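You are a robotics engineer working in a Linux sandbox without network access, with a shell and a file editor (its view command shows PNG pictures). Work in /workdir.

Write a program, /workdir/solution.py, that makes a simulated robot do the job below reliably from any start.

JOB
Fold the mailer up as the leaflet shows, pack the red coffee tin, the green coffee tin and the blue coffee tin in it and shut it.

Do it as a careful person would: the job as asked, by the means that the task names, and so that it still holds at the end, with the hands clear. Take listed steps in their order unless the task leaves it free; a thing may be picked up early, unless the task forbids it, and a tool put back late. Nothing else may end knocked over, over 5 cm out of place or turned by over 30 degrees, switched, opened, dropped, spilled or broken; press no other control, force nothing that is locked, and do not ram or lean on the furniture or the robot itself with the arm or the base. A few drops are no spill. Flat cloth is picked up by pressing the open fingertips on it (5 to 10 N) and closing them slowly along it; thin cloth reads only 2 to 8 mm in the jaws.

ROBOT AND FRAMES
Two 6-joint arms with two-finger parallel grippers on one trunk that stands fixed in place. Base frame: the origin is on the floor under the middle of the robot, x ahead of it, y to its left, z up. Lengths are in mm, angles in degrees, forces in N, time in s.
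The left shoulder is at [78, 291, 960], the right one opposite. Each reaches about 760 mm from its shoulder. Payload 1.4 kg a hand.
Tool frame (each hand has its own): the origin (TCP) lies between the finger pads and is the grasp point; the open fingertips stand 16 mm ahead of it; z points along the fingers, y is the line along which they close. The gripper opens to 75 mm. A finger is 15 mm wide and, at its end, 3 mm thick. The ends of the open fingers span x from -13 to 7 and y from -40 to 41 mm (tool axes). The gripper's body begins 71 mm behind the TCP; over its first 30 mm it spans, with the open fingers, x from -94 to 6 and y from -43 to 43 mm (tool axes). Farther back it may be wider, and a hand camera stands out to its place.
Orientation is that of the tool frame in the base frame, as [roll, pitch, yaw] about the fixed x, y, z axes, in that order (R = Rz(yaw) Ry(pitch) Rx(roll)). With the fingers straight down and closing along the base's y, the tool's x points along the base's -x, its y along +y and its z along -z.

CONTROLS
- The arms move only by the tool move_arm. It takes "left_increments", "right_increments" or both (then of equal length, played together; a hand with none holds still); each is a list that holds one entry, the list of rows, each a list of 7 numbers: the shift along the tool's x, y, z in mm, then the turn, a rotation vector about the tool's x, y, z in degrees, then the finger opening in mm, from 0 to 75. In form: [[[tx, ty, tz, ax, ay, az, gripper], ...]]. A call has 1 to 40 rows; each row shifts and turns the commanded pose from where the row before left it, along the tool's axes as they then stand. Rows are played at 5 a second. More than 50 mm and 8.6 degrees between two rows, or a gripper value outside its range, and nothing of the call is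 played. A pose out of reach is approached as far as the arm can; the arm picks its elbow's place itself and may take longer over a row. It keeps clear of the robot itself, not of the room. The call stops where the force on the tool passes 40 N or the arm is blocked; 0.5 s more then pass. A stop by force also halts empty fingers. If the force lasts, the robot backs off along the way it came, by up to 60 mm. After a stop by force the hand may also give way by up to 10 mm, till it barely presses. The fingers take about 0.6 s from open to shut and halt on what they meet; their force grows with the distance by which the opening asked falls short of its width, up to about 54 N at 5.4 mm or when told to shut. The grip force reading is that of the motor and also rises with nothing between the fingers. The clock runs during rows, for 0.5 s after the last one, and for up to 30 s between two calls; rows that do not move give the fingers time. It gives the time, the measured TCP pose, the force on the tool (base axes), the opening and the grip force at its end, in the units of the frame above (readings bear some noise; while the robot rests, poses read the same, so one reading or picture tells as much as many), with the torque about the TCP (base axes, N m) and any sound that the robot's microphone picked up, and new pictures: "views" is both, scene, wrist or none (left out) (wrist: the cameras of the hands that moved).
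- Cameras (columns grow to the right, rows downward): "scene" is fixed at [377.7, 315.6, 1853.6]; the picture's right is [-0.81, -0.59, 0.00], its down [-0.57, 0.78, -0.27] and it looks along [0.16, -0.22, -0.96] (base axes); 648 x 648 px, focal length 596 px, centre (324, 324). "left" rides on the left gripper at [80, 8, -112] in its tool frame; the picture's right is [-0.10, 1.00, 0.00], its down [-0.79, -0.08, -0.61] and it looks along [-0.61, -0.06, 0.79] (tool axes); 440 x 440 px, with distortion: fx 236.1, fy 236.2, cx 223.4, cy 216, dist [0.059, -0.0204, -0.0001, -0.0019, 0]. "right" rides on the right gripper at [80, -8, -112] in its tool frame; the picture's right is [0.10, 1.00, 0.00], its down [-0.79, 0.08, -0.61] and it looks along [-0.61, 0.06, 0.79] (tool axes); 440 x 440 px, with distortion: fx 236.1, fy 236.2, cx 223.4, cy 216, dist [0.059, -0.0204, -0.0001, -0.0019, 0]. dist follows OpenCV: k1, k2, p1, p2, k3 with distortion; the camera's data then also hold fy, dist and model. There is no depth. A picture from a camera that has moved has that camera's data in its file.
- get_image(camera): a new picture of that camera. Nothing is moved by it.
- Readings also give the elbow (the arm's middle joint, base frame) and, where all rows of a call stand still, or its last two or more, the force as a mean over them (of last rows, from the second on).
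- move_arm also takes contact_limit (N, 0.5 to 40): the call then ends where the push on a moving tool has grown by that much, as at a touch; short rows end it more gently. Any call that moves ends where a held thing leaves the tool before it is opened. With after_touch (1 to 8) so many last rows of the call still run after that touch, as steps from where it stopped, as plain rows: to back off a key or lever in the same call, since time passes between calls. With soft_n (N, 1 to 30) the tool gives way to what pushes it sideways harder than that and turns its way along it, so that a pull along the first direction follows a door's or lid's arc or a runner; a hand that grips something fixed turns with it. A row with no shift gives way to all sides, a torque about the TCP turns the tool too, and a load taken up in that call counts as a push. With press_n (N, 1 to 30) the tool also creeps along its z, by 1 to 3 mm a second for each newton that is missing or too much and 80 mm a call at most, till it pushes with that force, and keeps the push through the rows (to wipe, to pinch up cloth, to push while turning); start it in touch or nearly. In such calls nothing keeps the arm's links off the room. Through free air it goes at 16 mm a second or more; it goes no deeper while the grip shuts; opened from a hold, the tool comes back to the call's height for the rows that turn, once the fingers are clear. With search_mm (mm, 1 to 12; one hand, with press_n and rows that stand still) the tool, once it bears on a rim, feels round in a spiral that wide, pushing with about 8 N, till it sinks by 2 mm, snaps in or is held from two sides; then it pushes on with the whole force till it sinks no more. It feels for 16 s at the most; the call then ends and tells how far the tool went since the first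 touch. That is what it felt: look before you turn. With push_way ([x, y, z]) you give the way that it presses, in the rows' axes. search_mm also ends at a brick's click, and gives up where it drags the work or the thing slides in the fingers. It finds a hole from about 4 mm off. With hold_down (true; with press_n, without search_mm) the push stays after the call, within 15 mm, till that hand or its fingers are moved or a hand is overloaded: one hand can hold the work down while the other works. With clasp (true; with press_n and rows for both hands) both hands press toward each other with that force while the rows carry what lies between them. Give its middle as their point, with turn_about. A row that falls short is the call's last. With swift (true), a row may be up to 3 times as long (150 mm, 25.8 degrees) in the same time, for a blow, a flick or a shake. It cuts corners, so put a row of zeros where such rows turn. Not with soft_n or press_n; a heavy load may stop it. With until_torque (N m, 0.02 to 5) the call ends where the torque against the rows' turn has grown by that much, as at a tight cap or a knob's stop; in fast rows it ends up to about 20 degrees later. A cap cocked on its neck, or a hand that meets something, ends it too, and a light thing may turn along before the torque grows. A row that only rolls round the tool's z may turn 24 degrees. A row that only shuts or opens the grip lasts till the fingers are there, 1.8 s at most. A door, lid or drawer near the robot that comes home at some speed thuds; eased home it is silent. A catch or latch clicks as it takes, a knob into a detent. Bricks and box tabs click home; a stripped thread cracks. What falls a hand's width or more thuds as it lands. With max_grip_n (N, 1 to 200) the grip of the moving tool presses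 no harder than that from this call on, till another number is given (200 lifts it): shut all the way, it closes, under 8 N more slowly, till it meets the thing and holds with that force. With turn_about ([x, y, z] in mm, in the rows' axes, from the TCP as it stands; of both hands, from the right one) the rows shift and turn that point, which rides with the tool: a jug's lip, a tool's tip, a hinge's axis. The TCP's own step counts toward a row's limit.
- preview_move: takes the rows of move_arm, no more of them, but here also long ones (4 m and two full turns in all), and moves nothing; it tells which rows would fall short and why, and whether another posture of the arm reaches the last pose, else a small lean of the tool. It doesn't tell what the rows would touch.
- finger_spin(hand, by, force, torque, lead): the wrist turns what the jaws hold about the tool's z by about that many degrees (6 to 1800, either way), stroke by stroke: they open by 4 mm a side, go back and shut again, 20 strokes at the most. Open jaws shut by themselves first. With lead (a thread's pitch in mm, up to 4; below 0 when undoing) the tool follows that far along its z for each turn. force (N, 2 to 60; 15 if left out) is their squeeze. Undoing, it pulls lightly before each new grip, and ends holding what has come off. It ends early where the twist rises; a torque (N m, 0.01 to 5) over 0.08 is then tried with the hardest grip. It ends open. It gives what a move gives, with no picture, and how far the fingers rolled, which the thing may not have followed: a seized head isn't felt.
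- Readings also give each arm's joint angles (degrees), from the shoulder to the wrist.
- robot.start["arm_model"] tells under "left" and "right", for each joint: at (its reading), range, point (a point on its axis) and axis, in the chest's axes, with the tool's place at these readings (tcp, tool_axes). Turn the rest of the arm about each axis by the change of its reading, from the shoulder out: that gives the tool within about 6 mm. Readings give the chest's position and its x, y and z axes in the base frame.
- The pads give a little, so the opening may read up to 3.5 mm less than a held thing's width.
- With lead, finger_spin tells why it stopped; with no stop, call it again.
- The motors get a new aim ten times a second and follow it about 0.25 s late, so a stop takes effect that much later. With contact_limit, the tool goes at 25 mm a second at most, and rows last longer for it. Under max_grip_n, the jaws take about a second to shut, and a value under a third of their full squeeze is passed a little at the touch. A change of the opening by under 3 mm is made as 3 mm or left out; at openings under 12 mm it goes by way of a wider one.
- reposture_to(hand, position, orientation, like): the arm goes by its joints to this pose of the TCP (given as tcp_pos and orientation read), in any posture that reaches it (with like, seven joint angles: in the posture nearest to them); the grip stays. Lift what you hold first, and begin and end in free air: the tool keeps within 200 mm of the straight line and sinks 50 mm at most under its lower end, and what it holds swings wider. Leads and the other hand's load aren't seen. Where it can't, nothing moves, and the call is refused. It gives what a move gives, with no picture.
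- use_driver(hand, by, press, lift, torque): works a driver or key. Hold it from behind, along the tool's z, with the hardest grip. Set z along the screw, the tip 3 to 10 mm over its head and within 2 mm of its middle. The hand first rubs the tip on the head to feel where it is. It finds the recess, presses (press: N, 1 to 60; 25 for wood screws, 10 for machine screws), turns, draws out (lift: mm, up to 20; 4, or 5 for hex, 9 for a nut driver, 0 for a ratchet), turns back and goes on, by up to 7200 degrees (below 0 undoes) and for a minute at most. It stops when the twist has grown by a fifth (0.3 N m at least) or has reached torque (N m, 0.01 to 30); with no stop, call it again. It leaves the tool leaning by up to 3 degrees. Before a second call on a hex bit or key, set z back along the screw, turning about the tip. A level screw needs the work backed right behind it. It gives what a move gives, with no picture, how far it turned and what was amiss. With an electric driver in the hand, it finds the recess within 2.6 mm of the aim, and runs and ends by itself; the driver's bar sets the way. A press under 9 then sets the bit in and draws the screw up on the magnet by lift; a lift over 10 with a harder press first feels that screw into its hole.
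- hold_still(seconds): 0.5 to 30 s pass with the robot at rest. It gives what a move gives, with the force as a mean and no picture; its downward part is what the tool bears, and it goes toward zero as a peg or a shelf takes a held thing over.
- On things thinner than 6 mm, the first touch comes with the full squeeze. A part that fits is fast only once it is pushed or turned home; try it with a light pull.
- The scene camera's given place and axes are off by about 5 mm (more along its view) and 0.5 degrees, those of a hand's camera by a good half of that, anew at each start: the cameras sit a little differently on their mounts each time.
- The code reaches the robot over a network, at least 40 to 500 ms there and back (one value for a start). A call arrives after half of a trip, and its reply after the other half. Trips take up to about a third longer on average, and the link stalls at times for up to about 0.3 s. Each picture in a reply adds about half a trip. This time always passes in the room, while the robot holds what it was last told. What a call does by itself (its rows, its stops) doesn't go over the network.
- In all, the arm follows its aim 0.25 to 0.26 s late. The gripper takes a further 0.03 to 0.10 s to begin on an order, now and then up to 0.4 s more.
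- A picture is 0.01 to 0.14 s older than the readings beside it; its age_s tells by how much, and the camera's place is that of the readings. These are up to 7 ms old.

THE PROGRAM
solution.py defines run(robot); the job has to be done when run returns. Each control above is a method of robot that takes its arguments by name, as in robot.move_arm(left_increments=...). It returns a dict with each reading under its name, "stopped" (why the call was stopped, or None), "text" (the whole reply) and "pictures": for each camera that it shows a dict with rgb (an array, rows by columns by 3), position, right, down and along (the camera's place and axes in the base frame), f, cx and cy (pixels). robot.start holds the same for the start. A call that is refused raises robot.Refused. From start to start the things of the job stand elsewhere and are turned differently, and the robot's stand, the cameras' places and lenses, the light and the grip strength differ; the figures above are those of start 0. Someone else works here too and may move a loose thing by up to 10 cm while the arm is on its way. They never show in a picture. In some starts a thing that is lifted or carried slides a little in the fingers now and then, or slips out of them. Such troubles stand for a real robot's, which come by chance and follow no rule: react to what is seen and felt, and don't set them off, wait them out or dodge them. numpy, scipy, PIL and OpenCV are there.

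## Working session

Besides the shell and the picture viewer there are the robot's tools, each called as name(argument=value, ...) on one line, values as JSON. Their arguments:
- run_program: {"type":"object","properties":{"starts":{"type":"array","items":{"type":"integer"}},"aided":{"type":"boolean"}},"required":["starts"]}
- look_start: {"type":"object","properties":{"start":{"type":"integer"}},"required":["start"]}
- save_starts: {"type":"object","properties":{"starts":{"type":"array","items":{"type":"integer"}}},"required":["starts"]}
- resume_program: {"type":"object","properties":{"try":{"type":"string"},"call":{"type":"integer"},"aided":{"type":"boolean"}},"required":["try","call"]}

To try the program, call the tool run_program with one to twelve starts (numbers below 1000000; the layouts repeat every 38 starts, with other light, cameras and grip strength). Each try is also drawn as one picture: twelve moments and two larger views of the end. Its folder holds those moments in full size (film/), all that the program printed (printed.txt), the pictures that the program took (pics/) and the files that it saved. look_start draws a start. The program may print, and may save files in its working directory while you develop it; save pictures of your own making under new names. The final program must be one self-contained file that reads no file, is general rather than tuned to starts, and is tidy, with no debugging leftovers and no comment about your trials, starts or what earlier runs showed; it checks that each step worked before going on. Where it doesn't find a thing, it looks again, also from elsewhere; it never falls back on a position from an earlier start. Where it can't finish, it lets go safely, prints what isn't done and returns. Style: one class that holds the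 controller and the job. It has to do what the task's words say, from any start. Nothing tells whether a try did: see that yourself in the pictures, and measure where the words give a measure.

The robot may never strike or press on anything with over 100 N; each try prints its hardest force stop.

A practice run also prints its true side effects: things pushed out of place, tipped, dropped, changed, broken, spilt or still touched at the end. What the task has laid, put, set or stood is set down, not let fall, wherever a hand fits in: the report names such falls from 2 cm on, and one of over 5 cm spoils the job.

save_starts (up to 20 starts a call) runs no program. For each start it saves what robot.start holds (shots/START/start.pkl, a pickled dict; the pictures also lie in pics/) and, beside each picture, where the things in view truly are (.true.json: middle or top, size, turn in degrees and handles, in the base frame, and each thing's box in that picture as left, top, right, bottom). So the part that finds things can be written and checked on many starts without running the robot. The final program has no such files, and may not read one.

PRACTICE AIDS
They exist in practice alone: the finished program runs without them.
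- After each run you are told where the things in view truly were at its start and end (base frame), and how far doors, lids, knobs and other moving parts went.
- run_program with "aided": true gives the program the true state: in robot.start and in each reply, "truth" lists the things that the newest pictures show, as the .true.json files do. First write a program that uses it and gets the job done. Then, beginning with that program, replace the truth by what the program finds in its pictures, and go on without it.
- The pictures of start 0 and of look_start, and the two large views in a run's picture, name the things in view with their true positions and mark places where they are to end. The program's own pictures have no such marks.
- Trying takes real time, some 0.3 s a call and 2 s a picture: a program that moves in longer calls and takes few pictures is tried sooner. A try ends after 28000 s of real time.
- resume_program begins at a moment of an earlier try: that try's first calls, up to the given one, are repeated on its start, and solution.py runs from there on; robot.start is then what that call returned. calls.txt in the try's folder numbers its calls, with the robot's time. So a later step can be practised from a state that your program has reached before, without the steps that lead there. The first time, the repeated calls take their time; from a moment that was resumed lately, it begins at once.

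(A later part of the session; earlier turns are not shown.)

View /workdir/w/m2.png

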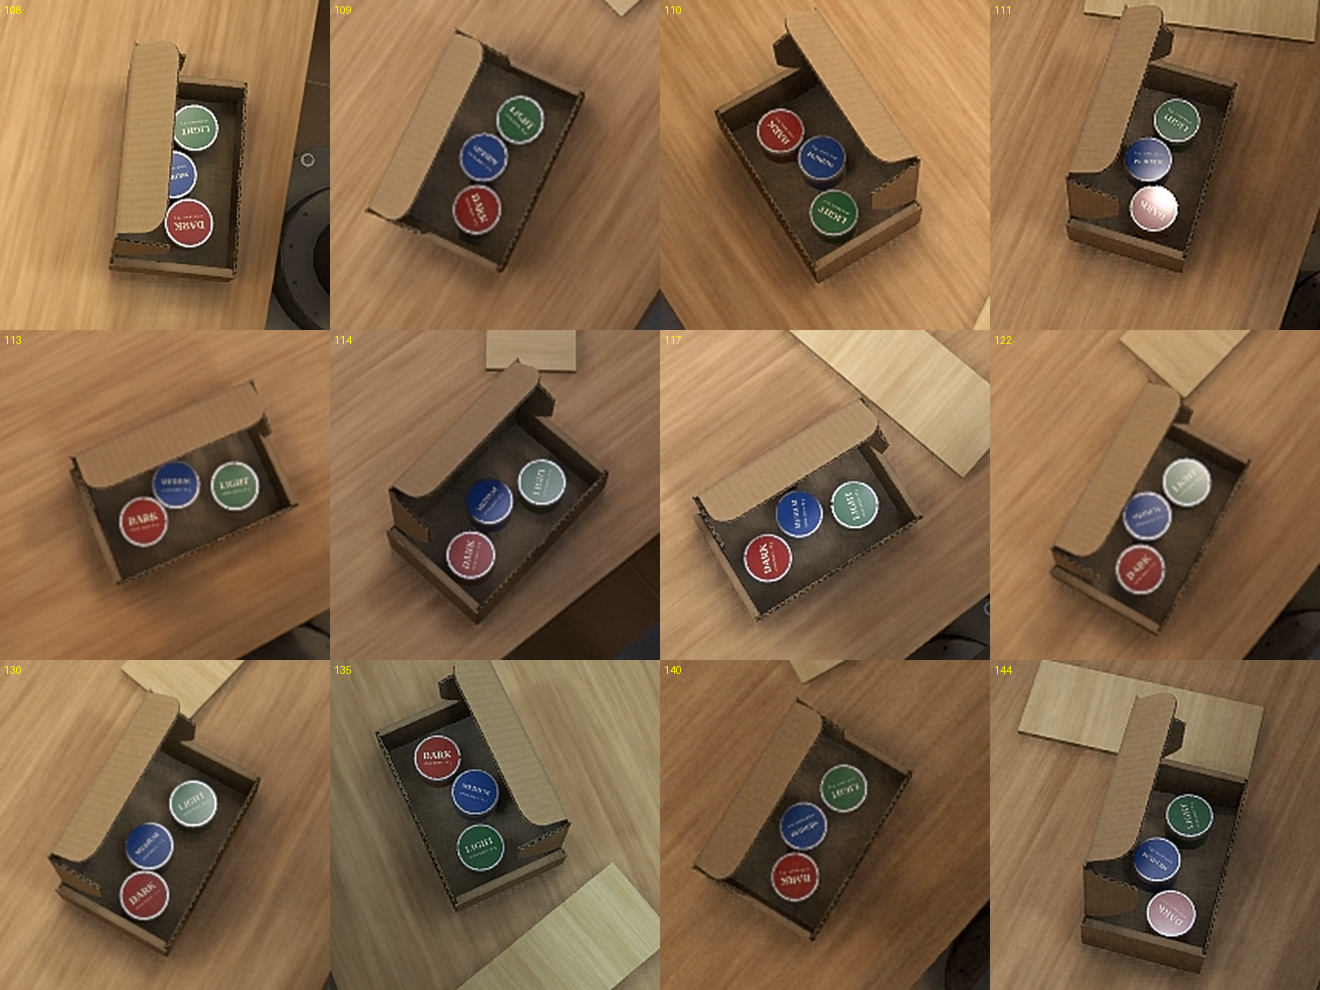

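```bash
cd /workdir && sed -n 30,110p runs/066_start122/calls.txt | tr '\n' ';' | cut -c1-2200; echo; ls runs/066_start122/pics/*_scene.png | head -16 | xargs -n1 basename | tr '\n' ' '
```

```text
30 98.0 s move_arm;31 101.3 s move_arm;32 104.7 s move_arm;33 110.2 s move_arm;34 113.4 s move_arm;35 120.6 s move_arm;36 121.5 s reposture_to;37 122.4 s reposture_to;38 122.6 s get_image;39 145.7 s move_arm;40 145.9 s get_image;41 147.4 s move_arm;42 150.3 s move_arm;43 152.3 s move_arm;44 153.8 s move_arm;45 155.3 s move_arm;46 156.8 s move_arm;47 158.3 s move_arm;48 159.8 s move_arm;49 161.5 s move_arm;50 163.0 s move_arm;51 164.1 s move_arm;52 168.6 s move_arm;53 169.9 s move_arm;54 177.4 s move_arm;55 178.3 s reposture_to;56 179.2 s reposture_to;57 179.4 s get_image;58 187.3 s move_arm;59 187.4 s get_image;60 189.0 s move_arm;61 191.7 s move_arm;62 193.2 s move_arm;63 194.2 s move_arm;64 195.3 s move_arm;65 197.4 s move_arm;66 201.5 s move_arm;67 204.6 s move_arm;68 205.5 s move_arm;69 211.0 s move_arm;70 211.9 s reposture_to;71 212.8 s reposture_to;72 213.0 s get_image;73 217.2 s move_arm;74 217.4 s get_image;75 218.9 s move_arm;76 221.2 s move_arm;77 223.1 s move_arm;78 224.2 s move_arm;79 225.2 s move_arm;80 226.3 s move_arm;81 227.4 s move_arm;82 230.1 s move_arm;83 232.2 s move_arm;84 235.4 s move_arm;85 236.2 s reposture_to;86 237.1 s reposture_to;87 237.3 s get_image;88 242.9 s move_arm;89 243.1 s get_image;90 244.7 s move_arm;91 246.8 s move_arm;92 248.2 s move_arm;93 249.3 s move_arm;94 250.4 s move_arm;95 251.6 s move_arm;96 253.7 s move_arm;97 258.1 s move_arm;98 261.2 s move_arm;99 262.1 s move_arm;100 269.4 s move_arm;101 270.3 s reposture_to;102 271.2 s reposture_to;103 271.4 s get_image;104 275.0 s move_arm;105 275.2 s get_image;106 276.8 s move_arm;107 279.1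 s move_arm;108 280.5 s move_arm;109 281.6 s move_arm;110 283.7 s move_arm;

000_scene.png 005_scene.png 053_scene.png 056_scene.png 076_scene.png 078_scene.png 093_scene.png 095_scene.png 109_scene.png 111_scene.png 126_scene.png 128_scene.png 141_scene.png 143_scene.png 157_scene.png 160_scene.png 
```

View /workdir/runs/066_start122/film.png

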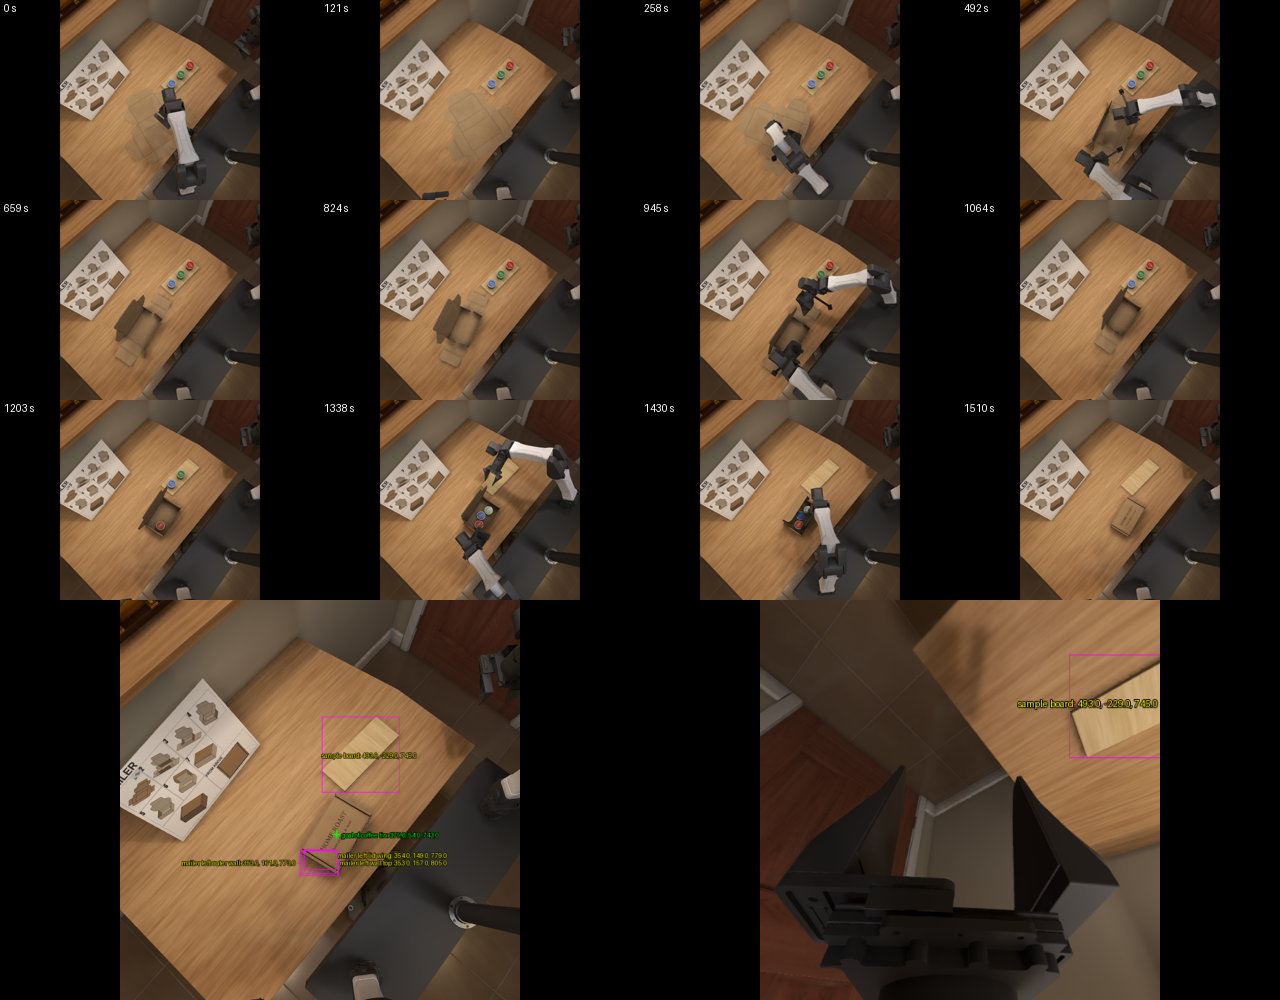

